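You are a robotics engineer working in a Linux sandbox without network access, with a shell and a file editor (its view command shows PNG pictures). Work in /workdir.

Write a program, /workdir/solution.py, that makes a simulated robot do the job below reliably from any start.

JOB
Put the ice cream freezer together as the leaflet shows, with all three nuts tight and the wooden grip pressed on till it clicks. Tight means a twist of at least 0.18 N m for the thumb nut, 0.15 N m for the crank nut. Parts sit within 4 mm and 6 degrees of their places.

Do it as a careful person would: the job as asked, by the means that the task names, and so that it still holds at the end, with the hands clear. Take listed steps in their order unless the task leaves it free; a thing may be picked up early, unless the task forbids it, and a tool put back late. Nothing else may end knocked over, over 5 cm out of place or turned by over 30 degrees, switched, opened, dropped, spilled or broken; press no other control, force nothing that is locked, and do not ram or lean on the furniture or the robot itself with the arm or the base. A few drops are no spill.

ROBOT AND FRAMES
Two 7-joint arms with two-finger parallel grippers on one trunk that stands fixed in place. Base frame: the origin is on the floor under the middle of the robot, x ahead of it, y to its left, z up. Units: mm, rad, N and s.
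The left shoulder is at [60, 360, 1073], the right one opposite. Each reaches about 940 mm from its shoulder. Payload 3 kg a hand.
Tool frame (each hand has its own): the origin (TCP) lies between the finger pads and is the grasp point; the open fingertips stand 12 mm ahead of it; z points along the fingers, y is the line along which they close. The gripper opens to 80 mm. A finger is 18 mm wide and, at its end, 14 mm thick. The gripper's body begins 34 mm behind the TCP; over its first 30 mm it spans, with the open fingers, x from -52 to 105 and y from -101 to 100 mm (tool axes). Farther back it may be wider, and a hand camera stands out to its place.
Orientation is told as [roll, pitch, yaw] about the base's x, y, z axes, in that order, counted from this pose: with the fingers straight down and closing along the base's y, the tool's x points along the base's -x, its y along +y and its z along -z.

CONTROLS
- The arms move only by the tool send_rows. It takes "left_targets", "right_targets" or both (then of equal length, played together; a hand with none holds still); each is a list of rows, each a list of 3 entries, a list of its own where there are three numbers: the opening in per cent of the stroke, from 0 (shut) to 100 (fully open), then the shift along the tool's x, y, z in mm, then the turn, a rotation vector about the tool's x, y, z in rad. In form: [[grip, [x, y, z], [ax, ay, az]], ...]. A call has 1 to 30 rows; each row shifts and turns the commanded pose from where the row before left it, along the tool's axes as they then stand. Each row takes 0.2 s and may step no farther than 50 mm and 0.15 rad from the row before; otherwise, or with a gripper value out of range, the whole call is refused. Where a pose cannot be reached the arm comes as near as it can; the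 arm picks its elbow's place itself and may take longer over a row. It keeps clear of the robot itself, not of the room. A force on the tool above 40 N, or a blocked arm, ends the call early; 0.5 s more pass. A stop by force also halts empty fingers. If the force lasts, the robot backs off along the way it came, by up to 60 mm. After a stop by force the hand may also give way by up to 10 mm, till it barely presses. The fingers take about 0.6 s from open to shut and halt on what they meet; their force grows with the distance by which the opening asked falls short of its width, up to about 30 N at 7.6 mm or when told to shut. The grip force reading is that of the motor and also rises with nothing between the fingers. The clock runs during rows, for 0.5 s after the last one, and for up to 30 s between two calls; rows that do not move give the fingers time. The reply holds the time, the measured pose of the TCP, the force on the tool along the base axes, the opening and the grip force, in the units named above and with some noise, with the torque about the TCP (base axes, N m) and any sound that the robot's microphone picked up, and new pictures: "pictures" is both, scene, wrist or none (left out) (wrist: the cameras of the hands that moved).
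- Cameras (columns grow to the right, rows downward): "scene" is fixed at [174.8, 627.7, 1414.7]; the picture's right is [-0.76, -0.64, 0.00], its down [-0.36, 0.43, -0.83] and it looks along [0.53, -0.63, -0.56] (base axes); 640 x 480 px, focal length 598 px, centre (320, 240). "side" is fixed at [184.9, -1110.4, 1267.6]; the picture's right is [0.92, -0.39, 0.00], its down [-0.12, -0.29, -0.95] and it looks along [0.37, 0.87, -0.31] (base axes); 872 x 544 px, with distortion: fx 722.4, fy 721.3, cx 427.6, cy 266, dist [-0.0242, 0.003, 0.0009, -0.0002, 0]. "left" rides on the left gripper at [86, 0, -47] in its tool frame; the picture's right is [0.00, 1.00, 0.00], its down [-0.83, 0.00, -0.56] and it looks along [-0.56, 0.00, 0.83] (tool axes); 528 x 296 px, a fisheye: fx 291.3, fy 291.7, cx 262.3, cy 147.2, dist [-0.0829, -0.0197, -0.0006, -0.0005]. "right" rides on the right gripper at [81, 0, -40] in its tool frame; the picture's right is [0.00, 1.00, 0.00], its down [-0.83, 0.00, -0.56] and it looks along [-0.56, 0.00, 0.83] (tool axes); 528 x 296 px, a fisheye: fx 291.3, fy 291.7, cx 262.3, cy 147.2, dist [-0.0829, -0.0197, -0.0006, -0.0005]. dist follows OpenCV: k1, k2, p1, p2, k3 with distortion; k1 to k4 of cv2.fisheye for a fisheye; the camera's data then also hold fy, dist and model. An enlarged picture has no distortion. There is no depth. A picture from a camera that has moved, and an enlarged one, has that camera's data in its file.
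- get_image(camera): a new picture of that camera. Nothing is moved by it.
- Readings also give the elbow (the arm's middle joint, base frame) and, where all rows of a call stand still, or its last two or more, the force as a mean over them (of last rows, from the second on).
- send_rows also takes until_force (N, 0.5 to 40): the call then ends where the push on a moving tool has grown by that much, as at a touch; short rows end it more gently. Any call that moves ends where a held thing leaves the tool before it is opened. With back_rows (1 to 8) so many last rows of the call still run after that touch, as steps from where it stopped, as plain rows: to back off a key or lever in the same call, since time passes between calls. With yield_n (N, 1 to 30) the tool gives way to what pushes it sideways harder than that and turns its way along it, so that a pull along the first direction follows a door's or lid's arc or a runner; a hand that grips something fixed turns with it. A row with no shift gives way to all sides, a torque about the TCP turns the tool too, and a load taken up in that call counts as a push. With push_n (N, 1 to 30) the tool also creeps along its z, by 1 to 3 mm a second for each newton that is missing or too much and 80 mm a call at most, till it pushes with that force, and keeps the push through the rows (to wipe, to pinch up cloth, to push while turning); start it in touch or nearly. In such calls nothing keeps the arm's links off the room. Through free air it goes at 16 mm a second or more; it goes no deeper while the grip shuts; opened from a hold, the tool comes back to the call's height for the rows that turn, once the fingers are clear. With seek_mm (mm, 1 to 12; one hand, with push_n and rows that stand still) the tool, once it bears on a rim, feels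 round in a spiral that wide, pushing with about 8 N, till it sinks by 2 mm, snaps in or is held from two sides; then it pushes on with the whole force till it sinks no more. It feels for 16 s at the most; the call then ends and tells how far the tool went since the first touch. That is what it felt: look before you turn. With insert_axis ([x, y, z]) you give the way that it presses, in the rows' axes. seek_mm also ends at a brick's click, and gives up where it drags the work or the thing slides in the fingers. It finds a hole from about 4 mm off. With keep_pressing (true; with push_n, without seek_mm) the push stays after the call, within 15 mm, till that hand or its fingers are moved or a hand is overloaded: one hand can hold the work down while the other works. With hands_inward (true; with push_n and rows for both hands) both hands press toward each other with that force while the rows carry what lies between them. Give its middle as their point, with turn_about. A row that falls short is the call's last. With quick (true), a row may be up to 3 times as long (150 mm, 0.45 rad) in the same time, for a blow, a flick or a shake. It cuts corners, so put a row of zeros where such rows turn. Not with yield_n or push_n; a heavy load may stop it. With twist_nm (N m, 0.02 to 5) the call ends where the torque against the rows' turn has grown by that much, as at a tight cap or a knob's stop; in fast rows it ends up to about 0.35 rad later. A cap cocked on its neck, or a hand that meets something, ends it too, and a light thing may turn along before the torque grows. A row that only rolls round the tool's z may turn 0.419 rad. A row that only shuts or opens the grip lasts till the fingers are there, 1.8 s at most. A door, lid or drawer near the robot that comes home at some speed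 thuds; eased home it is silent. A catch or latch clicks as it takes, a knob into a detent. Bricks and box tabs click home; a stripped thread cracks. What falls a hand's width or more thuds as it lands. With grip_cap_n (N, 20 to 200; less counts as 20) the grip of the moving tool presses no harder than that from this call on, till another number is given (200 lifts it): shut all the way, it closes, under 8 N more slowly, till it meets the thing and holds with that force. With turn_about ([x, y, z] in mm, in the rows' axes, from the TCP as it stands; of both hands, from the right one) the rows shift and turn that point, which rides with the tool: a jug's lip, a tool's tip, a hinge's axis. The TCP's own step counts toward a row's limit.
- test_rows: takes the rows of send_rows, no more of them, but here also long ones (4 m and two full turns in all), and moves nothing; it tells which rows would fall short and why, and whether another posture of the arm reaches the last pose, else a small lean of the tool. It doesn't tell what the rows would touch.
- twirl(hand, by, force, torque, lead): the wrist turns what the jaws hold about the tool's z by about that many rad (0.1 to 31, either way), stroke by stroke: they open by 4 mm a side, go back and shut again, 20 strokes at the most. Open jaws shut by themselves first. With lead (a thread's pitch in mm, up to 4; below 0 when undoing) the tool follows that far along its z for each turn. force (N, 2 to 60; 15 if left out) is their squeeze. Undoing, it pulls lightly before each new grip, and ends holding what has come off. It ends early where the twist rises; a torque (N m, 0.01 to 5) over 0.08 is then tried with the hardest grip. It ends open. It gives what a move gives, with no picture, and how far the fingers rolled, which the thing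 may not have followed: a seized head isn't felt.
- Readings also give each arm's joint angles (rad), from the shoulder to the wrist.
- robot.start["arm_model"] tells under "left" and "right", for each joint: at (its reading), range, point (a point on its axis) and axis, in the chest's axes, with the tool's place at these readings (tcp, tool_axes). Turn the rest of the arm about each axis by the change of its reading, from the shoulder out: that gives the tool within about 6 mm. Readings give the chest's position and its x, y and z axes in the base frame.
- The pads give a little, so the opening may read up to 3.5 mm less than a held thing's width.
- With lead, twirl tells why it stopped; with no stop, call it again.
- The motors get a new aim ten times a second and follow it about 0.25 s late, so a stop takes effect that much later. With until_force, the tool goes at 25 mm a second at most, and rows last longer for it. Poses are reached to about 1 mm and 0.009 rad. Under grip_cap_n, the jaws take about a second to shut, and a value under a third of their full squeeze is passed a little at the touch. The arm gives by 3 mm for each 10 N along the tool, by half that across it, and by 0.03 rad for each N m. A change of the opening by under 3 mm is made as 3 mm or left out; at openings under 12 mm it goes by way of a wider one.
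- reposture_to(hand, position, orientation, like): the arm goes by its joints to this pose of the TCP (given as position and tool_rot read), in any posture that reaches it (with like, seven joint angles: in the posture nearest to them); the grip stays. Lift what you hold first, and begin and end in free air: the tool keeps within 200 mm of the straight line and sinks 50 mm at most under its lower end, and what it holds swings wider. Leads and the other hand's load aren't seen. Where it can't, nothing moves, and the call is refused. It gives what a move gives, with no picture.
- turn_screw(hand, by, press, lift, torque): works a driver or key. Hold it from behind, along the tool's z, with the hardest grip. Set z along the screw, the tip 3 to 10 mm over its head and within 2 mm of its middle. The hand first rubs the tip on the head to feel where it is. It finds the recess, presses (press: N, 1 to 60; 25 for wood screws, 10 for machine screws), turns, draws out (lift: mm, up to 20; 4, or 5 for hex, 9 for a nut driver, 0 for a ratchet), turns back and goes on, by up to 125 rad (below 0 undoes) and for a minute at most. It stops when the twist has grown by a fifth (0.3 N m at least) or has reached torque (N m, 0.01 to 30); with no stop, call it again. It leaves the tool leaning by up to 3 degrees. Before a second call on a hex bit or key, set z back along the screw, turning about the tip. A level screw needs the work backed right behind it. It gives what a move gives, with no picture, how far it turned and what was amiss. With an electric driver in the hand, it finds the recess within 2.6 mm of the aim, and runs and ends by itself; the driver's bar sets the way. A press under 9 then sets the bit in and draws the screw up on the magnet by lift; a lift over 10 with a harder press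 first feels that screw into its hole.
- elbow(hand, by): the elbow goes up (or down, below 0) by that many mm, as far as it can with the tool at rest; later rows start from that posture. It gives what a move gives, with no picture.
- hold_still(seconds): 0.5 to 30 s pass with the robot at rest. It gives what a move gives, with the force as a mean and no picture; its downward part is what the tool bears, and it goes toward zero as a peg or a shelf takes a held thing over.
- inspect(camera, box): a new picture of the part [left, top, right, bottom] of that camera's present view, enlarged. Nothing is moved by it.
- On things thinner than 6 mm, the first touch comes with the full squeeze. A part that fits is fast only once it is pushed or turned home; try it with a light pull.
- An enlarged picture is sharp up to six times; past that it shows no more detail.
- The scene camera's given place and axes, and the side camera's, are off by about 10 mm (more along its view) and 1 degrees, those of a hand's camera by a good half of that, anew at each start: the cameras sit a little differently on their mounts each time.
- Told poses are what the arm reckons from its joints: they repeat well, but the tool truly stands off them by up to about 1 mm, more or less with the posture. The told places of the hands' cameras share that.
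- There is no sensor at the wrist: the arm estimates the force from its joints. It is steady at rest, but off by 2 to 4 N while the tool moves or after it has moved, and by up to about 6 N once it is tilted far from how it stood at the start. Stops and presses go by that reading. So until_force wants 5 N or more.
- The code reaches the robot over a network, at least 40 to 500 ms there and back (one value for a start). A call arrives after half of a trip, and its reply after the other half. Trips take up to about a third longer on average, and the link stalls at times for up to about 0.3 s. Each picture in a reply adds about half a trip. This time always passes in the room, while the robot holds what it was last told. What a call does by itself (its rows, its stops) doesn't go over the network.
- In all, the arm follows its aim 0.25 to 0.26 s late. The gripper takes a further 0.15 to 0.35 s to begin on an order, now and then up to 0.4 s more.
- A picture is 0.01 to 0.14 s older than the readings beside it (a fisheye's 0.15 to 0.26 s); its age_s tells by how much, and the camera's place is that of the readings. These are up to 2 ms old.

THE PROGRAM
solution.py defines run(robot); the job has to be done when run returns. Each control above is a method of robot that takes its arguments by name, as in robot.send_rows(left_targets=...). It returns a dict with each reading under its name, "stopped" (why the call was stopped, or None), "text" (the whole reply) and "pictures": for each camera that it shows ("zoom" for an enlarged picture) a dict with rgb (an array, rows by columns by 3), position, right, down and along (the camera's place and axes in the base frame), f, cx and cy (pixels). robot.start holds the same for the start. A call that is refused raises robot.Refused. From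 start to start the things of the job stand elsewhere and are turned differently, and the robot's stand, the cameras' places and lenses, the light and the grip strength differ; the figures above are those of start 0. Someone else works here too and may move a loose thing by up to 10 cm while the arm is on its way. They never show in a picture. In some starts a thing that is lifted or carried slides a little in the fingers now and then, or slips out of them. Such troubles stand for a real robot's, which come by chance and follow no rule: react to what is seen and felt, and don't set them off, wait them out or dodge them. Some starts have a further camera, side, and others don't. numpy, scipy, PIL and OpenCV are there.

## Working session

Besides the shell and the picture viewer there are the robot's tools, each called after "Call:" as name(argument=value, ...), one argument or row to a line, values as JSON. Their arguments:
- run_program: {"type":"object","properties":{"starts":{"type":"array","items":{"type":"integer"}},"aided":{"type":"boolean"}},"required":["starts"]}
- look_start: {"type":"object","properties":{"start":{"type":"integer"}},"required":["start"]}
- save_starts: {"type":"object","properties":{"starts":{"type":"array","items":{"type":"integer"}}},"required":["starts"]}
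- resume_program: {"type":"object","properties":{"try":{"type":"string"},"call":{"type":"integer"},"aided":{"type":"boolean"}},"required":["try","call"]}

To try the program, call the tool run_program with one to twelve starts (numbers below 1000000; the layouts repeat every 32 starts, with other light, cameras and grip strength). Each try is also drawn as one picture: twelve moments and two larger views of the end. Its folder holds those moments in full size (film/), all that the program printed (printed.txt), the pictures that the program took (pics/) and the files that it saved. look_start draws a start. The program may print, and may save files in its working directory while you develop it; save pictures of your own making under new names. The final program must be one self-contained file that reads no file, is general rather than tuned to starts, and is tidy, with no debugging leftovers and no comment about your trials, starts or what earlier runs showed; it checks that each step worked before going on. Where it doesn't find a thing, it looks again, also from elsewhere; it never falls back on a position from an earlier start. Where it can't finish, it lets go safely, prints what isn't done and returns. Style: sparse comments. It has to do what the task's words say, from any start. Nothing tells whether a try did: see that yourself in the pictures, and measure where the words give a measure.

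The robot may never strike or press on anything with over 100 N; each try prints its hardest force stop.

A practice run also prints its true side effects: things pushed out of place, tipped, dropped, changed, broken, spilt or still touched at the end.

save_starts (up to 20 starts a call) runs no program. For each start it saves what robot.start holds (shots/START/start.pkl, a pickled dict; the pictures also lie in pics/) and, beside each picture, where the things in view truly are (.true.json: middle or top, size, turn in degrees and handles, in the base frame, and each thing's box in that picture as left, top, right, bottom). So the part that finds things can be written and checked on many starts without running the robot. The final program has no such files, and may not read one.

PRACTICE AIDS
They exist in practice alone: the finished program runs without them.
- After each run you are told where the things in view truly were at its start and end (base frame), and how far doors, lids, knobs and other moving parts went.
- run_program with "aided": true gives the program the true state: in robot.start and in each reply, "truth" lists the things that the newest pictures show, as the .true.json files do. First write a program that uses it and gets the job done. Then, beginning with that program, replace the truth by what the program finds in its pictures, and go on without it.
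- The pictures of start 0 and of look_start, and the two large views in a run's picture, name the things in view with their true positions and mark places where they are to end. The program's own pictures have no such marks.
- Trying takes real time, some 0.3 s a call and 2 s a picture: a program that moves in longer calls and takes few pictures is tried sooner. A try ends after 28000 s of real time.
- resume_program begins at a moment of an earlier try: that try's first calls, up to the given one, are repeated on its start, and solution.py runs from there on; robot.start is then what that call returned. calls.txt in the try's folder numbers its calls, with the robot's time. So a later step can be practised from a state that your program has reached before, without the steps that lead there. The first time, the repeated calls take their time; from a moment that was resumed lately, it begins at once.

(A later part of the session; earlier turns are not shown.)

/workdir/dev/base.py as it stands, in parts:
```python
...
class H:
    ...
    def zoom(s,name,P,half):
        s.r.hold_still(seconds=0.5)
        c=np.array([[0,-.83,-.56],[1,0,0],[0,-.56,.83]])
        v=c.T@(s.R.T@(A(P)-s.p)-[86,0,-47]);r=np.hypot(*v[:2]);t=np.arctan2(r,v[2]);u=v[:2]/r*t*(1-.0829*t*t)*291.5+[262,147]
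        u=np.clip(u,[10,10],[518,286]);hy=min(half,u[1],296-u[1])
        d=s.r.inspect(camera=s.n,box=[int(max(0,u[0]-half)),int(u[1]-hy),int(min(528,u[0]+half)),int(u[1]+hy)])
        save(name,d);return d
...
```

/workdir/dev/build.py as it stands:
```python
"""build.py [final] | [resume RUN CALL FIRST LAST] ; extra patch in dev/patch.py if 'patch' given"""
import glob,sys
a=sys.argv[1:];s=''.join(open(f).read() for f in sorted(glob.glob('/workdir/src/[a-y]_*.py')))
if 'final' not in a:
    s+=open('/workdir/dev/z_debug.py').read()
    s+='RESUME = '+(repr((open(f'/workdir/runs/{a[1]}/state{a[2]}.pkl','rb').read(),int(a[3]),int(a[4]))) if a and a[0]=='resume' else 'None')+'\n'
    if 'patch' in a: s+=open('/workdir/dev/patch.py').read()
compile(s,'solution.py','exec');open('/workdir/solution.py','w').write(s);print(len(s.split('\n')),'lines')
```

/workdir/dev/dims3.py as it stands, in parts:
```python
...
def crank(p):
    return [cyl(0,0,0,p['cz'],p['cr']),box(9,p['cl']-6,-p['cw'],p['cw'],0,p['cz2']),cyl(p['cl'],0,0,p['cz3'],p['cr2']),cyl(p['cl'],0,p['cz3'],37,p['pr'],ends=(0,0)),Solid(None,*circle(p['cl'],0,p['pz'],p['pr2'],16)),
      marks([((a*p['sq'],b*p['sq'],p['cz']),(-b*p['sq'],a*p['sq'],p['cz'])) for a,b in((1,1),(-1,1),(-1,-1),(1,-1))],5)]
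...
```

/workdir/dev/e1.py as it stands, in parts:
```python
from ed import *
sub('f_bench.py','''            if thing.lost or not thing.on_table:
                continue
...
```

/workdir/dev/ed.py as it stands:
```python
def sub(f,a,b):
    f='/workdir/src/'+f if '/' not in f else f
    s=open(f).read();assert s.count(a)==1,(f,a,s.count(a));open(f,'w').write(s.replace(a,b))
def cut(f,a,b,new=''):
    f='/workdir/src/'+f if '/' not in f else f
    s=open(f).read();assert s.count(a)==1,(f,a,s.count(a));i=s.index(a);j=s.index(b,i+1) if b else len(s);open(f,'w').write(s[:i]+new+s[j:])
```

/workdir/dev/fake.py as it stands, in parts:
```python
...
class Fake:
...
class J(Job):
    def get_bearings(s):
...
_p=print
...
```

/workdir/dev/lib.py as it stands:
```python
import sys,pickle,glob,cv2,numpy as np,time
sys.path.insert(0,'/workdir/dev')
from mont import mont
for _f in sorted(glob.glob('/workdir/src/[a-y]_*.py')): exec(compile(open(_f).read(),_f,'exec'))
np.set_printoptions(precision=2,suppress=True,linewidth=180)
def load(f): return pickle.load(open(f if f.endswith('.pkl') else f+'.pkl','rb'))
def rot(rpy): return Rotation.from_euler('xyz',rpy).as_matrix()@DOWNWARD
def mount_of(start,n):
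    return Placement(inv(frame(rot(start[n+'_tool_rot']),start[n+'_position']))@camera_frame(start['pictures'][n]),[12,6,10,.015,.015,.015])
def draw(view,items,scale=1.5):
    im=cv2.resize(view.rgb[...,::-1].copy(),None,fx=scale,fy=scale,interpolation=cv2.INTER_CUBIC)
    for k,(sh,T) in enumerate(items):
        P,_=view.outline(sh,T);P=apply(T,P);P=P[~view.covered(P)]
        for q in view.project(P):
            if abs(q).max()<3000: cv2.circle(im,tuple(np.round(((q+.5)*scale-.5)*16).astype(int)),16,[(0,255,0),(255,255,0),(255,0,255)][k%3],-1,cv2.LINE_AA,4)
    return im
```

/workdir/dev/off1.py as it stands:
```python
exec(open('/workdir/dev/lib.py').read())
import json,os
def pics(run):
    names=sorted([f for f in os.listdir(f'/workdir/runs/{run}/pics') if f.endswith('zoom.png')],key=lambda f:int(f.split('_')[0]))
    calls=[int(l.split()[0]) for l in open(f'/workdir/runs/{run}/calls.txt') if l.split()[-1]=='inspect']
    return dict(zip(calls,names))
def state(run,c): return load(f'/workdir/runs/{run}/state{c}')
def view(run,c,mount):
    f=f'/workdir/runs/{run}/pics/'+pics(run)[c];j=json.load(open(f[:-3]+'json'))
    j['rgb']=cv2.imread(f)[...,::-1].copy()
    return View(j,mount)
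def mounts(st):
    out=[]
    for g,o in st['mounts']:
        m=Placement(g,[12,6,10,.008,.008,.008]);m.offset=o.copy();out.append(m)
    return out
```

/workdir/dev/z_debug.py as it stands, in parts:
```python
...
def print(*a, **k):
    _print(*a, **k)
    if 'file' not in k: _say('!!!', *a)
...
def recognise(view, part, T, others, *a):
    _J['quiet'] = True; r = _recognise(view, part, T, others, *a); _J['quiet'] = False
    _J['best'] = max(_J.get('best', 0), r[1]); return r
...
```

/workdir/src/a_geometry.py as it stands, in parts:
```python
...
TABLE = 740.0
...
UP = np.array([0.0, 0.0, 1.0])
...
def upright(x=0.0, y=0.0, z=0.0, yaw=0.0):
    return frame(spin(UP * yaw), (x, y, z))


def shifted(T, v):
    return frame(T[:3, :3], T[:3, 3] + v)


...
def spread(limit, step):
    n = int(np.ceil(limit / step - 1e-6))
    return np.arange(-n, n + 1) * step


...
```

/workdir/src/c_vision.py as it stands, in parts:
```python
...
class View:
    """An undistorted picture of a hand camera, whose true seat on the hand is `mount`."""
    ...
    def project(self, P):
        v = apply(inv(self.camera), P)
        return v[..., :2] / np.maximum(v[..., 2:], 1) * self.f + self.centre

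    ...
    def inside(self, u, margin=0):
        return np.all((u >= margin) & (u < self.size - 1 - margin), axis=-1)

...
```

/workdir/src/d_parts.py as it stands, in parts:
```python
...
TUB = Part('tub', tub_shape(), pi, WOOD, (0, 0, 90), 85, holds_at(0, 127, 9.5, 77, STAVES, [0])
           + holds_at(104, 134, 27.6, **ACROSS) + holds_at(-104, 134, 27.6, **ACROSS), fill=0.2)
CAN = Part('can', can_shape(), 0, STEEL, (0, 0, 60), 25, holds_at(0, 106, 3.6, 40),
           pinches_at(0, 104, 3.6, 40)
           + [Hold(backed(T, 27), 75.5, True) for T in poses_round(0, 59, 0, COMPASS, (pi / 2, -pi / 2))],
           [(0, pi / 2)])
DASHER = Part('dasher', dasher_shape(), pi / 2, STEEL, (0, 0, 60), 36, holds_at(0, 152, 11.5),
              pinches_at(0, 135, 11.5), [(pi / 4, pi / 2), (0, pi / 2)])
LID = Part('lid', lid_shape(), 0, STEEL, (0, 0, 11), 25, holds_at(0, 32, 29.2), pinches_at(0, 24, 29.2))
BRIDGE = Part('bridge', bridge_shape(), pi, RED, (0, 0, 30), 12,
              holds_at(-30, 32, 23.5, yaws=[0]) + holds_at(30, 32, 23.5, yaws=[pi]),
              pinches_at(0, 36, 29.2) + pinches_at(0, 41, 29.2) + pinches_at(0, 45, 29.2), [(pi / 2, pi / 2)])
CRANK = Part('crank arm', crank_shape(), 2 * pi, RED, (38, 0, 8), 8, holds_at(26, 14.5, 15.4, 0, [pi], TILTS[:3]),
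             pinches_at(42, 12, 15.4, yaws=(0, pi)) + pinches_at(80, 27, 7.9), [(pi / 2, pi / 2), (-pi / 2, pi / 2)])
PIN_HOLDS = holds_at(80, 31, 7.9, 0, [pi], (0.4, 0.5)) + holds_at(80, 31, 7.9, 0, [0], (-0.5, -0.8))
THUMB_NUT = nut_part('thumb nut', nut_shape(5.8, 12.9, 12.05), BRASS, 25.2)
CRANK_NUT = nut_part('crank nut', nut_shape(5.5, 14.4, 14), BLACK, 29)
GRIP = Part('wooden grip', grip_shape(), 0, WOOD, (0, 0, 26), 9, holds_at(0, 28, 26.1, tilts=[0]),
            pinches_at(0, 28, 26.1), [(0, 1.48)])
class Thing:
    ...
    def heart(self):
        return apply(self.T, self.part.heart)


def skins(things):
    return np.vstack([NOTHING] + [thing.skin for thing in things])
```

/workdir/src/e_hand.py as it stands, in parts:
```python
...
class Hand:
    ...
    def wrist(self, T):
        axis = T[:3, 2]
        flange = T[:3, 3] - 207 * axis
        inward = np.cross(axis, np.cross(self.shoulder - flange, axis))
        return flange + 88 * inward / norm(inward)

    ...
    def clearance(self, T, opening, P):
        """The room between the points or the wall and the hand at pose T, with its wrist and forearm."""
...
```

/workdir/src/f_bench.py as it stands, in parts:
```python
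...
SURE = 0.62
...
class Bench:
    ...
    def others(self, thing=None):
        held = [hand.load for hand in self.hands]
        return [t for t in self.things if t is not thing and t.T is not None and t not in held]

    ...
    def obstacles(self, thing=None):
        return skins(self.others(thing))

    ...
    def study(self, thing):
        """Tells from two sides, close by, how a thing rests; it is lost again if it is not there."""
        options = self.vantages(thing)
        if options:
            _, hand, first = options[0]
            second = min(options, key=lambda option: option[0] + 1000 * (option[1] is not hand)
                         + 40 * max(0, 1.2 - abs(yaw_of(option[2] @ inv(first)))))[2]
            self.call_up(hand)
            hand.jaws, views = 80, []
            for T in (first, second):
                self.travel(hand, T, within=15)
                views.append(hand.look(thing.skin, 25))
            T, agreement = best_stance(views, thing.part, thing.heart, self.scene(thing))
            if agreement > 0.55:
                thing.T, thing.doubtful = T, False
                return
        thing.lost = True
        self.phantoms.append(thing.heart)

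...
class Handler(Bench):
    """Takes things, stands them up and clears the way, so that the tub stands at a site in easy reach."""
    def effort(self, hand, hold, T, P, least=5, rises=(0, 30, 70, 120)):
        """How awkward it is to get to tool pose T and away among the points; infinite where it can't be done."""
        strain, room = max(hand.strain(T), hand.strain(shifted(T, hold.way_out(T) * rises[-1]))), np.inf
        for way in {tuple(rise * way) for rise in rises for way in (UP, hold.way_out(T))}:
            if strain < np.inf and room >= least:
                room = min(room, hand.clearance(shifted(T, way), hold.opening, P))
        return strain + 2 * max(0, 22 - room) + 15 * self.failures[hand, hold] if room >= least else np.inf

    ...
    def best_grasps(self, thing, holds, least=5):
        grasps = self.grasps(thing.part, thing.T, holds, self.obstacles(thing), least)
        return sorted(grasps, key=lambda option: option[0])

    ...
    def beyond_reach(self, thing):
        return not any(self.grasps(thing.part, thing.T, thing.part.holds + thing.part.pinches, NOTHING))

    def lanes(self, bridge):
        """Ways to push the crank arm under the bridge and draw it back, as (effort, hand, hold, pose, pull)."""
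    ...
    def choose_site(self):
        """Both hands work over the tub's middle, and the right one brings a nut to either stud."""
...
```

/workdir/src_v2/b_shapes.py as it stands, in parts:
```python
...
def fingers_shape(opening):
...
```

Call:
resume_program(
  try="037_start72",
  call=29,
)

```text
start 72: the program ran to its end; ended at 329 s after 125 calls; force stops 0; side effects: none; picture: runs/043_start72/film.png
truly, at the start (base frame, mm): freezer tub middle [787.0, 17.0, 820.0], turned -102.0 degrees; cream can middle [851.0, 235.0, 799.0], turned -101.0 degrees; dasher middle [618.0, 235.0, 831.0], turned -79.0 degrees; can lid middle [818.0, 403.0, 754.0], turned -70.0 degrees; bridge middle [944.0, -265.0, 761.0], turned -53.0 degrees; crank arm middle [694.0, -192.0, 759.0], turned -116.0 degrees; thumb nut middle [581.0, -85.0, 748.0], turned -5.0 degrees; thumb nut middle [577.0, -206.0, 748.0], turned 34.0 degrees; crank nut middle [701.0, -290.0, 748.0], turned -1.0 degrees; wooden grip middle [635.0, -283.0, 762.0], turned -23.0 degrees
truly, at the end (base frame, mm): freezer tub middle [689.0, 9.0, 820.0], turned -85.0 degrees; cream can middle [851.0, 235.0, 799.0], turned -101.0 degrees; dasher middle [618.0, 235.0, 831.0], turned -79.0 degrees; can lid middle [818.0, 403.0, 754.0], turned -70.0 degrees; bridge middle [790.0, -359.0, 761.0], turned 7.0 degrees; crank arm middle [789.0, -241.0, 759.0], turned -116.0 degrees; thumb nut middle [670.0, -195.0, 748.0], turned -2.0 degrees; thumb nut middle [577.0, -206.0, 748.0], turned 34.0 degrees; crank nut middle [701.0, -290.0, 748.0], turned -1.0 degrees; wooden grip middle [635.0, -283.0, 762.0], turned -23.0 degrees
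While drawing the tub within reach: the wooden grip seems to be out of reach.
While drawing the tub within reach: there was no way to fetch the bridge.
```

```bash
cd /workdir; cut -c1-200 runs/043_start72/log.txt
```

```text
61 c0 ===== drawing the tub within reach 05:42:32 1
72 c4 fetch [981.8 -24.5 740.0 y-0.0 l0.0]
72 c4 !!! While drawing the tub within reach: the wooden grip seems to be out of reach.
86 c12   tub at [786.8 18.2 740.4 y-101.5 l0.0]
108 c22   fit1 wooden grip agree 0.35 shift [-1.14  0.22 -0.16] turn [0.   0.   0.58]
108 c22   fit2 wooden grip agree 0.35 shift [4.2  2.66 0.17] turn [-0.    0.   -6.55]
108 c22   fit3 wooden grip agree 0.53 shift [-8.17 17.2   0.28] turn [-0.    0.   52.34]
108 c22   fit4 wooden grip agree 0.50 shift [-0.13 -0.5   0.62] turn [-0.    0.   -0.63]
108 c22 studied wooden grip LOST
108 c22 search wooden grip [636.8 -288.9 740.0 y-0.0 l0.0] 0.74
130 c28   fit5 wooden grip agree 1.00 shift [-1.55  5.43  0.04] turn [ 0.    0.   -1.04]
130 c28   fit6 wooden grip agree 1.00 shift [-0.    0.01  0.03] turn [ 0.    0.   -0.85]
130 c28   fit7 wooden grip agree 0.31 shift [ 8.88  0.12 -2.35] turn [  0.    0.  -30.1]
130 c28   fit8 wooden grip agree 0.29 shift [-0.97  0.66 -1.15] turn [-0.   -0.   -0.69]
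130 c28 studied wooden grip [635.2 -283.5 740.0 y-1.9 l0.0]
139 c31 fetch [945.5 -266.7 740.2 y-52.8 l0.0]
144 c34 take right crank arm [712.0 -157.3 739.9 y-116.0 l0.0] tool [700.6 -180.7 754.4 y64.0 l0.0]
154 c37   fit9 crank arm agree 0.98 shift [-0.69  0.11  1.03] turn [ 0.04 -0.02  0.19]
156 c40   fit10 crank arm agree 0.97 shift [-0.07 -0.12 -0.12] turn [ 0.07 -0.03 -0.01]
163 c45   feel free [699.3 -181.3 754.3 y64.0 l0.2] off [-0.52 -0.58 -1.07] F [ 0.1 -0.5 -1.5] o 31.2
165 c47   held 15.6 [ 0.  -0.1 -0.2] [-0.0 -0.0 -0.4 y0.2 l0.1]
168 c49   feel TOUCH [796.2 -229.3 755.2 y64.0 l0.0] off [ 0.95 -0.05  6.37] F [ 0.2 -0.7  1. ] o 15.2
171 c51 set down [806.7 -205.8 740.0 y-116.0 l0.0]
171 c51 !!! While drawing the tub within reach: there was no way to fetch the bridge.
184 c59   tub at [786.5 18.2 740.5 y-101.5 l0.0]
195 c63 search wooden grip [666.8 -282.7 751.0 y-174.8 l84.8] 0.69
195 c63 take right bridge [945.5 -266.4 740.2 y-52.8 l0.0] tool [941.9 -266.8 790.0 y7.2 l37.5]
210 c66   fit11 bridge agree 0.93 shift [-1.94  1.04 -0.16] turn [ 0.01 -0.03  0.03]
213 c69   fit12 bridge agree 0.90 shift [-0.11  0.04 -0.06] turn [ 0.01 -0.07 -0.05]
217 c72   feel free [939.6 -265.9 789.9 y7.0 l37.5] off [-0.2  -0.12  0.16] F [-2.5 -3.  -0.8] o 44.9
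220 c75   held 29.6 [-0.9  0.9 -0.5] [0.4 0.3 0.1 y-0.1 l0.4]
227 c77   feel TOUCH [788.7 -362.8 789.6 y67.2 l37.3] off [0.2  0.78 5.88] F [-0.4 -1.6  1.6] o 29.6
230 c79 set down [790.0 -360.0 740.0 y7.2 l0.0]
237 c82 take right thumb nut [582.0 -85.7 739.9 y0.0 l0.0] tool [582.0 -85.7 754.9 y75.0 l0.0]
257 c85   fit13 thumb nut agree 0.95 shift [-0.75 -0.19  0.51] turn [ 0.01  0.   -0.  ]
260 c88   fit14 thumb nut agree 0.95 shift [-0.05  0.    0.  ] turn [0.03 0.   0.  ]
265 c93   feel free [581.0 -85.3 754.9 y75.0 l0.1] off [-0.23  0.62 -0.56] F [-1.1  0.2  0.5] o 41.0
269 c98   held 25.0 [ 0.2  1.3 -1.3] [-0.0 -0.1 0.7 y-0.5 l0.1]
273 c100   feel TOUCH [670.0 -196.0 754.2 y75.5 l0.2] off [-0.01 -1.04  5.86] F [ 0.7  0.8 -0.3] o 25.0
275 c102 set down [670.0 -195.0 740.0 y0.0 l0.0]
275 c102   elbow right [ 341.  -433.9 1221.8] [-0.46  0.78]
277 c103    TEXT ['right hand out of reach, approached as far as the arm can: row 1']
287 c107   tub at [786.4 18.2 740.4 y-101.5 l0.0]
287 c107 take left tub [786.4 18.2 740.4 y-101.5 l0.0] tool [709.4 18.4 867.4 y-90.3 l0.0]
297 c110   fit15 tub agree 0.85 shift [0.07 0.17 0.11] turn [-0.02 -0.01  0.27]
300 c113   fit16 tub agree 0.84 shift [-0.05  0.04  0.04] turn [-0.05 -0.04  0.01]
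304 c115   feel free [709.6 18.3 867.2 y-89.9 l0.1] off [ 0.22  0.   -0.3 ] F [ 0.2 -1.2 -2.1] o 25.4
306 c117   held 10.5 [-1.5 -0.2  1.6] [0.5 -1.3 -1.1 y0.1 l0.7]
318 c123 search tub [689.1 9.0 739.9 y-84.5 l0.0] 0.85
318 c123   tub at [689.1 9.0 739.9 y-84.5 l0.0]
318 c123 dragged True site [690.0 10.0 740.0 y-84.4 l0.0] tub [689.1 9.0 739.9 y-84.5 l0.0]
329 c124 END
```

```bash
cd /workdir; grep -h -B8 "studied" runs/0[23]*/log.txt | grep -E "agree|studied" | awk '{ if ($3=="studied") {print $0 " | " s; s=""} else {for(i=1;i<=NF;i++) if($i=="agree") s=s" "$(i+1)} }' | cut -c1-170; cat > dev/tfetch.py <<'E'
exec(open('/workdir/dev/fake.py').read().split("if __name__")[0])
R=Fake(8); R.k=8; R.rng=random.Random(0); R.log=[]; R.pending={}; R.mounting=R.inserting=False; R.target=None; R.looks=0; R.step=''; R.drop=None
j=R.job=J(R); j.get_bearings(); j.site=j.choose_site()
for dx in (0,30,60):
    b=j.bridge; T0=b.T.copy(); b.T=shifted(b.T,(dx,0,0))
    _p(dx,'beyond',j.beyond_reach(b),'grasps',[(round(e),h.name) for e,h,_ in j.best_grasps(j.crank,PIN_HOLDS)],'lanes',[(round(l[0]),l[1].name,round(l[4])) for l in j.lanes(b)])
    P = skins(t for t in j.others() if t.seat is not None)
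    hand=j.right
    for hold in PIN_HOLDS:
        x,y,_=b.heart-hand.shoulder; pull=np.hypot(x,y)-850
        out=[]
        for sw in spread(0.45,0.15):
            T = upright(*b.heart[:2], TABLE + 7, np.arctan2(y, x) + pi + sw)
            out.append((round(norm(hand.wrist(T@hold.T)-hand.shoulder)),round(hand.clearance(T@hold.T,hold.opening,P)),round(hand.clearance(T@upright(pull+50)@hold.T,hold.opening,P)),round(cKDTree(P).query(b.skin + pull * T[:3, 0])[0].min())))
        _p('  ',round(j.effort(hand,hold,j.crank.T@hold.T,j.obstacles(j.crank)),0),out)
    b.T=T0
E
cd dev; python3 tfetch.py
```

```text
364 c135 studied can [864.0 271.7 739.5 y8.7 l0.1] |  0.88 0.94 0.35 0.34
430 c235 studied bridge [822.7 -289.7 740.0 y87.6 l0.0] |  0.89 0.89 0.30 0.32
507 c265 studied bridge [825.2 -291.7 739.8 y86.7 l0.0] |  0.86 0.87 0.30 0.31
584 c293 studied bridge [834.0 -304.6 739.9 y88.5 l0.0] |  0.90 0.89 0.32 0.34
675 c345 studied thumb nut [608.3 -250.8 739.5 y16.6 l0.0] |  0.96 0.97 0.51 0.58 0.24 0.26
592 c276 studied dasher [622.5 209.2 739.4 y-22.1 l0.2] |  0.82 0.83 0.25 0.26 0.34 0.35
488 c239 studied bridge [818.6 -227.5 741.2 y75.1 l0.0] |  0.94 0.94 0.28 0.31
288 c136 studied bridge [880.8 -307.8 740.6 y-83.9 l0.0] |  0.91 0.92 0.40 0.40
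1004 c538 studied thumb nut [592.1 -163.1 752.0 y-168.5 l90.0] |  0.58 0.32 0.51 0.55 0.24 0.31
1078 c572 studied thumb nut [607.7 -473.4 753.7 y-79.5 l90.0] |  0.47 0.51 0.93 0.92 0.65 0.57
1150 c602 studied thumb nut LOST |  0.72 0.56 0.54 0.50 0.39 0.34
1236 c640 studied thumb nut [619.6 -493.4 740.7 y4.4 l0.0] |  0.70 0.60 0.56 0.58 0.24 0.31
181 c59 studied bridge [954.9 -161.1 741.0 y-58.8 l0.0] |  0.96 0.95 0.33 0.33
314 c112 studied can LOST |  0.16 0.21 0.24 0.16 0.13
359 c122 studied can LOST |  0.16 0.18 0.34 0.32
400 c132 studied can LOST |  0.27 0.28 0.37 0.34
441 c142 studied can LOST |  0.19 0.20 0.26 0.28
494 c152 studied can LOST |  0.24 0.36 0.33 0.37
546 c163 studied can [927.2 324.6 741.0 y-70.6 l0.0] |  0.93 0.88 0.30 0.31
1548 c672 studied crank nut [573.5 -270.0 739.7 y-36.0 l0.0] |  0.91 0.90 0.65 0.63 0.32 0.50
162 c57 studied bridge [833.2 -229.5 740.9 y-71.7 l0.0] |  0.23 0.93 0.92 0.39 0.40
1050 c519 studied crank arm [768.7 -201.7 740.8 y-65.8 l0.0] |  0.85 0.86 0.37 0.36 0.38 0.41
333 c147 studied dasher [626.6 166.0 740.3 y7.1 l0.1] |  0.84 0.84 0.38 0.39 0.34 0.44
593 c300 studied thumb nut [648.1 -234.2 740.3 y-3.6 l0.0] |  0.97 0.95 0.64 0.59 0.33 0.43
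1115 c540 studied thumb nut [575.9 -121.0 740.2 y-19.6 l0.0] |  0.91 0.90 0.61 0.59 0.22 0.22
1500 c700 studied crank arm [818.6 -177.5 741.0 y-140.5 l0.1] |  0.92 0.92 0.31 0.27 0.30 0.28
208 c71 studied bridge [834.5 -282.4 740.4 y51.7 l0.0] |  0.91 0.92 0.37 0.37
0 beyond False grasps [] lanes []
   inf [(678, 30, 0, 107), (669, 30, 29, 112), (664, 30, 30, 117), (662, 30, 30, 123), (664, 30, 30, 128), (669, 30, 30, 134), (678, 30, 30, 140)]
   inf [(668, 30, 0, 107), (659, 30, 29, 112), (653, 30, 30, 117), (652, 30, 30, 123), (653, 30, 30, 128), (659, 30, 30, 134), (668, 30, 30, 140)]
   inf [(668, 30, 0, 107), (659, 30, 29, 112), (653, 30, 30, 117), (652, 30, 30, 123), (653, 30, 30, 128), (659, 30, 30, 134), (668, 30, 30, 140)]
   inf [(650, 30, 0, 107), (642, 30, 29, 112), (638, 30, 30, 117), (636, 30, 30, 123), (638, 30, 30, 128), (642, 30, 30, 134), (650, 30, 30, 140)]
30 beyond True grasps [] lanes []
   inf [(707, 18, 0, 97), (698, 30, 22, 106), (693, 30, 30, 116), (691, 30, 30, 126), (693, 30, 30, 136), (698, 30, 30, 146), (707, 30, 30, 156)]
   inf [(697, 16, 0, 97), (688, 30, 22, 106), (682, 30, 30, 116), (681, 30, 30, 126), (682, 30, 30, 136), (688, 30, 30, 146), (697, 30, 30, 156)]
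   inf [(697, 16, 0, 97), (688, 30, 22, 106), (682, 30, 30, 116), (681, 30, 30, 126), (682, 30, 30, 136), (688, 30, 30, 146), (697, 30, 30, 156)]
   inf [(678, 30, 0, 97), (670, 30, 22, 106), (666, 30, 30, 116), (665, 30, 30, 126), (666, 30, 30, 136), (670, 30, 30, 146), (678, 30, 30, 156)]
60 beyond True grasps [] lanes []
   inf [(736, 9, 0, 88), (728, 27, 15, 101), (722, 30, 30, 114), (721, 30, 30, 128), (722, 30, 30, 143), (728, 30, 30, 158), (736, 30, 30, 172)]
   inf [(726, 4, 0, 88), (717, 21, 15, 101), (712, 30, 30, 114), (710, 30, 30, 128), (712, 30, 30, 143), (717, 30, 30, 158), (726, 30, 30, 172)]
   inf [(726, 4, 0, 88), (717, 21, 15, 101), (712, 30, 30, 114), (710, 30, 30, 128), (712, 30, 30, 143), (717, 30, 30, 158), (726, 30, 30, 172)]
   inf [(707, 30, 0, 88), (699, 30, 16, 101), (694, 30, 30, 114), (693, 30, 30, 128), (694, 30, 30, 143), (699, 30, 30, 158), (707, 30, 30, 172)]
```

```bash
cd /workdir/dev; python3 - <<'E'
from ed import *
sub('f_bench.py','''            if agreement > 0.55:
                thing.T, thing.doubtful = T, False''','''            if agreement > SURE:
                thing.T, thing.doubtful = T, False''')
E
cat > patch.py <<'E'

_far = Handler.beyond_reach
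def _beyond(self, thing):
    return thing is self.bridge and thing.heart[0] > 925 or _far(self, thing)
Handler.beyond_reach = _beyond
E
python3 build.py resume 037_start72 29 1 2 patch
```

```text
1867 lines
```

Call:
resume_program(
  try="037_start72",
  call=29,
)

```text
start 72: the program ran to its end; ended at 572 s after 196 calls; force stops 0; side effects: none; picture: runs/044_start72/film.png
truly, at the start (base frame, mm): freezer tub middle [787.0, 17.0, 820.0], turned -102.0 degrees; cream can middle [851.0, 235.0, 799.0], turned -101.0 degrees; dasher middle [618.0, 235.0, 831.0], turned -79.0 degrees; can lid middle [818.0, 403.0, 754.0], turned -70.0 degrees; bridge middle [944.0, -265.0, 761.0], turned -53.0 degrees; crank arm middle [694.0, -192.0, 759.0], turned -116.0 degrees; thumb nut middle [581.0, -85.0, 748.0], turned -5.0 degrees; thumb nut middle [577.0, -206.0, 748.0], turned 34.0 degrees; crank nut middle [701.0, -290.0, 748.0], turned -1.0 degrees; wooden grip middle [635.0, -283.0, 762.0], turned -23.0 degrees
truly, at the end (base frame, mm): freezer tub middle [787.0, 17.0, 820.0], turned -102.0 degrees; cream can middle [851.0, 235.0, 799.0], turned -101.0 degrees; dasher middle [618.0, 235.0, 831.0], turned -79.0 degrees; can lid middle [818.0, 403.0, 754.0], turned -70.0 degrees; bridge middle [944.0, -265.0, 761.0], turned -53.0 degrees; crank arm middle [694.0, -192.0, 759.0], turned -116.0 degrees; thumb nut middle [581.0, -85.0, 748.0], turned -5.0 degrees; thumb nut middle [577.0, -206.0, 748.0], turned 34.0 degrees; crank nut middle [701.0, -290.0, 748.0], turned -1.0 degrees; wooden grip middle [635.0, -283.0, 762.0], turned -23.0 degrees
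While drawing the tub within reach: the wooden grip seems to be out of reach.
While drawing the tub within reach: the wooden grip is not where it was expected.
While drawing the tub within reach: the wooden grip is not where it was expected.
While drawing the tub within reach: the wooden grip is not where it was expected.
While drawing the tub within reach: the wooden grip is not where it was expected.
While drawing the tub within reach: the wooden grip is not where it was expected.
While drawing the tub within reach: the wooden grip is not where it was expected.
While drawing the tub within reach: the wooden grip is not where it was expected.
Not done: drawing the tub within reach
```

```bash
cd /workdir; cut -c1-200 runs/044_start72/log.txt | sed -n '14,$p'
```

```text
129 c28   fit8 wooden grip agree 0.40 shift [-0.94 -1.07 -1.13] turn [0.   0.   0.32]
129 c28 studied wooden grip [635.2 -283.3 739.9 y-14.6 l0.0]
137 c31 search wooden grip [666.9 -282.4 751.0 y-173.5 l84.8] 0.69
137 c31 fetch [945.5 -266.6 740.2 y-52.8 l0.0]
137 c31 take right wooden grip [666.9 -282.4 751.0 y-173.5 l84.8] tool [636.7 -285.8 758.9 y6.5 l24.8]
150 c34   fit9 wooden grip agree 0.46 shift [-2.76  3.03 -1.42] turn [-0.    0.    2.03]
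150 c34 !!! While drawing the tub within reach: the wooden grip is not where it was expected.
162 c42 search wooden grip [635.0 -282.3 740.0 y0.0 l0.0] 0.99
162 c42   tub at [786.3 18.3 740.5 y-101.5 l0.0]
192 c52   fit10 wooden grip agree 1.00 shift [-1.55  5.27  0.06] turn [  0.01   0.   -10.05]
192 c52   fit11 wooden grip agree 0.99 shift [-0.02 -0.03  0.06] turn [ 0.    0.   -7.75]
192 c52   fit12 wooden grip agree 0.27 shift [ 6.58 -1.68 -0.55] turn [  0.     0.   -10.75]
192 c52   fit13 wooden grip agree 0.31 shift [-0.24  0.02 -0.15] turn [-0.   -0.    0.82]
192 c52 studied wooden grip [635.2 -283.5 740.1 y-17.8 l0.0]
200 c55 search wooden grip [667.2 -282.9 751.0 y-174.6 l84.8] 0.7
200 c55 fetch [945.6 -266.5 740.2 y-52.8 l0.0]
200 c55 take right wooden grip [667.2 -282.9 751.0 y-174.6 l84.8] tool [637.7 -285.7 759.2 y5.4 l17.3]
211 c58   fit14 wooden grip agree 0.48 shift [4.27 3.63 1.44] turn [ 0.   -0.    4.36]
211 c58 !!! While drawing the tub within reach: the wooden grip is not where it was expected.
216 c62   elbow right [ 129.8 -343.  1392. ] [-0.47  0.61]
217 c63    TEXT ['right hand out of reach, approached as far as the arm can: row 1']
224 c67 search wooden grip [635.5 -282.2 740.0 y0.0 l0.0] 1.0
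224 c67   tub at [786.7 18.2 740.4 y-101.5 l0.0]
239 c71 search wooden grip [667.3 -283.0 751.0 y-174.5 l84.8] 0.65
258 c77   fit15 wooden grip agree 0.98 shift [-6.38  1.97  0.29] turn [ 0.01  0.   -3.35]
258 c77   fit16 wooden grip agree 1.00 shift [-0.01  0.02  0.25] turn [ 0.01  0.   -0.64]
258 c77   fit17 wooden grip agree 0.35 shift [-0.25 15.97 -2.07] turn [-0.    0.   56.79]
258 c77   fit18 wooden grip agree 0.34 shift [-0.46  0.64 -0.61] turn [ 0.   -0.   -0.33]
258 c77 studied wooden grip [635.1 -283.4 740.3 y-4.0 l0.0]
267 c80 search wooden grip [667.2 -283.1 751.0 y-174.7 l84.8] 0.76
267 c80 fetch [945.5 -266.6 740.3 y-52.8 l0.0]
267 c80 take right wooden grip [667.2 -283.1 751.0 y-174.7 l84.8] tool [636.9 -285.9 758.9 y5.3 l24.8]
280 c83   fit19 wooden grip agree 0.54 shift [-5.86  4.13 -1.97] turn [-0.    0.   -0.06]
283 c86   fit20 wooden grip agree 0.47 shift [ 4.91 -1.59 -1.62] turn [ 0.   -0.   -1.53]
283 c86 !!! While drawing the tub within reach: the wooden grip is not where it was expected.
289 c90   elbow right [ 129. -340. 1392.] [-0.6   0.74]
290 c91    TEXT ['right hand out of reach, approached as far as the arm can: row 1']
297 c95 search wooden grip [635.5 -282.3 740.0 y0.0 l0.0] 0.99
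297 c95   tub at [786.7 18.2 740.4 y-101.5 l0.1]
312 c99 search wooden grip [666.2 -279.4 751.0 y-166.1 l84.8] 0.77
332 c105   fit21 wooden grip agree 0.98 shift [-5.72  2.23 -0.03] turn [-0.    0.   -7.96]
332 c105   fit22 wooden grip agree 0.98 shift [-0.   -0.03 -0.04] turn [-0.    0.   -7.18]
332 c105   fit23 wooden grip agree 0.36 shift [ 0.06 16.05 -2.04] turn [ 0.   -0.   55.69]
332 c105   fit24 wooden grip agree 0.32 shift [-0.73 -0.19 -0.72] turn [ 0.   -0.   -0.06]
332 c105 studied wooden grip [635.3 -283.4 740.0 y-15.1 l0.0]
340 c108 search wooden grip [667.0 -282.4 751.0 y-173.4 l84.8] 0.72
340 c108 fetch [945.4 -266.6 740.3 y-52.8 l0.0]
340 c108 take right wooden grip [667.0 -282.4 751.0 y-173.4 l84.8] tool [638.3 -285.7 759.4 y6.6 l9.8]
353 c111   fit25 wooden grip agree 0.41 shift [-3.19  4.04  1.44] turn [ 0.   -0.    1.39]
353 c111 !!! While drawing the tub within reach: the wooden grip is not where it was expected.
358 c115   elbow right [ 155. -360. 1385.] [-0.69  0.82]
359 c116    TEXT ['right hand out of reach, approached as far as the arm can: row 1']
366 c120 search wooden grip [635.5 -282.5 740.0 y0.0 l0.0] 0.99
366 c120   tub at [786.7 18.2 740.5 y-101.5 l0.1]
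380 c124 search wooden grip [666.7 -282.7 751.0 y-173.5 l84.8] 0.71
399 c130   fit26 wooden grip agree 0.98 shift [-5.88  2.3  -0.15] turn [  0.     0.01 -13.29]
399 c130   fit27 wooden grip agree 0.98 shift [-0.    0.   -0.16] turn [  0.     0.01 -13.25]
399 c130   fit28 wooden grip agree 0.32 shift [ 0.59 16.42 -2.7 ] turn [-0.    0.   56.08]
399 c130   fit29 wooden grip agree 0.28 shift [-1.36 -1.18 -0.38] turn [ 0.  -0.  -1.2]
399 c130 studied wooden grip [635.1 -283.3 739.8 y-26.5 l0.0]
408 c133 search wooden grip [666.7 -280.8 751.0 y-170.3 l84.8] 0.76
408 c133 fetch [945.6 -266.5 740.4 y-52.8 l0.0]
408 c133 take right wooden grip [666.7 -280.8 751.0 y-170.3 l84.8] tool [637.5 -285.8 759.2 y9.7 l17.3]
420 c136   fit30 wooden grip agree 0.51 shift [-2.28  2.64 -1.11] turn [ 0.   -0.   -0.97]
423 c139   fit31 wooden grip agree 0.34 shift [ 1.99  1.04 -2.74] turn [0.   0.   3.64]
423 c139 !!! While drawing the tub within reach: the wooden grip is not where it was expected.
429 c143   elbow right [ 144.1 -352.1 1387.9] [-0.85  0.98]
430 c144    TEXT ['right hand out of reach, approached as far as the arm can: row 1']
437 c148 search wooden grip [635.6 -282.2 740.0 y0.0 l0.0] 1.0
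437 c148   tub at [786.6 18.4 740.5 y-101.4 l0.1]
452 c152 search wooden grip [666.7 -282.2 751.0 y-173.6 l84.8] 0.71
473 c158   fit32 wooden grip agree 0.99 shift [-5.79  1.72  0.07] turn [ 0.    0.01 -9.28]
473 c158   fit33 wooden grip agree 0.99 shift [ 0.   -0.    0.06] turn [0.   0.01 9.47]
473 c158   fit34 wooden grip agree 0.27 shift [-0.86 14.62 -1.75] turn [ 0.   -0.   53.71]
473 c158   fit35 wooden grip agree 0.26 shift [-0.05 -1.46 -0.95] turn [ 0.   -0.    0.74]
473 c158 studied wooden grip [635.2 -283.3 740.1 y0.2 l0.0]
481 c161 search wooden grip [666.4 -280.9 751.0 y-169.3 l84.8] 0.7
481 c161 fetch [945.4 -266.8 740.4 y-52.7 l0.1]
481 c161 take right wooden grip [666.4 -280.9 751.0 y-169.3 l84.8] tool [638.0 -286.2 759.4 y10.7 l9.8]
494 c164   fit36 wooden grip agree 0.45 shift [-3.05  4.74  0.98] turn [ 0.   -0.    2.29]
494 c164 !!! While drawing the tub within reach: the wooden grip is not where it was expected.
499 c168   elbow right [ 160.1 -392.1 1382.1] [-1.17  1.31]
500 c169    TEXT ['right hand out of reach, approached as far as the arm can: row 1']
507 c173 search wooden grip [635.4 -282.3 740.0 y0.0 l0.0] 1.0
507 c173   tub at [786.7 18.3 740.5 y-101.4 l0.1]
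522 c177 search wooden grip [666.9 -282.7 751.0 y-174.5 l84.8] 0.74
542 c183   fit37 wooden grip agree 0.99 shift [-6.    1.74 -0.03] turn [ 0.01  0.   -1.89]
542 c183   fit38 wooden grip agree 1.00 shift [ 0.01  0.01 -0.04] turn [  0.     0.01 -13.27]
542 c183   fit39 wooden grip agree 0.30 shift [-0.82 14.79 -1.95] turn [-0.    0.   54.58]
542 c183   fit40 wooden grip agree 0.34 shift [-0.89 -1.63 -0.63] turn [ 0.   -0.    0.41]
542 c183 studied wooden grip [635.1 -283.4 740.0 y-15.2 l0.0]
549 c186 search wooden grip [666.9 -280.9 751.0 y-170.9 l84.8] 0.7
549 c186 fetch [945.5 -266.3 740.5 y-52.7 l0.1]
549 c186 take right wooden grip [666.9 -280.9 751.0 y-170.9 l84.8] tool [639.2 -285.4 759.5 y9.1 l2.3]
563 c189   fit41 wooden grip agree 0.36 shift [3.52 3.03 1.75] turn [ 0.   -0.   -1.41]
563 c189 !!! While drawing the tub within reach: the wooden grip is not where it was expected.
563 c189 !!! Not done: drawing the tub within reach
568 c193   elbow right [ 200.1 -454.2 1353. ] [-1.08  1.31]
569 c194    TEXT ['right hand out of reach, approached as far as the arm can: row 1']
572 c195 END
```

```bash
cd /workdir/dev; cat > t72.py <<'E'
exec(open('/workdir/dev/off1.py').read())
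run='044_start72'
st=state('037_start72','29.pkl'); M=mounts(st)
print(list(pics(run).items())[:20])
parts=(TUB, BRIDGE, LID, CAN, CRANK, THUMB_NUT, THUMB_NUT, DASHER, GRIP, CRANK_NUT)
others=[(p.shape,t[0]) for p,t in zip(parts,st['things']) if p is not GRIP]
ims=[]
import os
for f in sorted(glob.glob(f'/workdir/runs/{run}/pics/*zoom.png'))[:9]:
    j=json.load(open(f[:-3]+'json')); j['rgb']=cv2.imread(f)[...,::-1].copy()
    if j['position'][1]>0: continue
    v=View(j,M[1]); v.covers.append((fingers_shape(80)[0],v.tool))
    T=upright(635.2,-283.3,740); G,s=recognise(v,GRIP,T,others)
    print(f[-12:],np.round(j['position']),round(j['f']),G[:2,3],s)
    u=v.project(T[:3,3]+20*UP).astype(int)
    if not v.inside(u,30): continue
    a=draw(v,[],6); b=draw(v,[(GRIP.shape,T),(GRIP.shape,G)],6)
    ims+=[np.vstack([x[(u[1]-30)*6:(u[1]+30)*6,(u[0]-30)*6:(u[0]+30)*6] for x in (a,b)])]
cv2.imwrite('m.jpg',np.hstack(ims[:4]))
E
python3 t72.py
```

```text
[(1, '038_zoom.png'), (2, '044_zoom.png'), (7, '054_zoom.png'), (8, '059_zoom.png'), (11, '063_zoom.png'), (12, '067_zoom.png'), (16, '071_zoom.png'), (20, '075_zoom.png'), (25, '079_zoom.png'), (29, '083_zoom.png'), (34, '092_zoom.png'), (42, '097_zoom.png'), (46, '101_zoom.png'), (49, '104_zoom.png'), (52, '108_zoom.png'), (55, '112_zoom.png'), (58, '122_zoom.png'), (61, '127_zoom.png'), (64, '131_zoom.png'), (72, '134_zoom.png')]
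038_zoom.png [ 727.  -36. 1102.] 493 [ 635.2 -283.3] 0.0
044_zoom.png [ 616. -230. 1155.] 266 [ 636.72 -288.7 ] 0.0
059_zoom.png [ 617. -230. 1154.] 266 [ 636.89 -288.73] 0.6493506493506493
063_zoom.png [ 759. -156.  965.] 1750 [ 635.2 -283.3] 0.0
067_zoom.png [ 831. -290.  877.] 1748 [ 635.2 -283.3] 0.0
071_zoom.png [ 587. -386.  916.] 1113 [ 635.24 -283.39] 1.0
075_zoom.png [ 540. -237.  916.] 1114 [ 635.03 -283.28] 1.0
079_zoom.png [ 616. -229. 1154.] 266 [ 636.84 -288.91] 0.0
```

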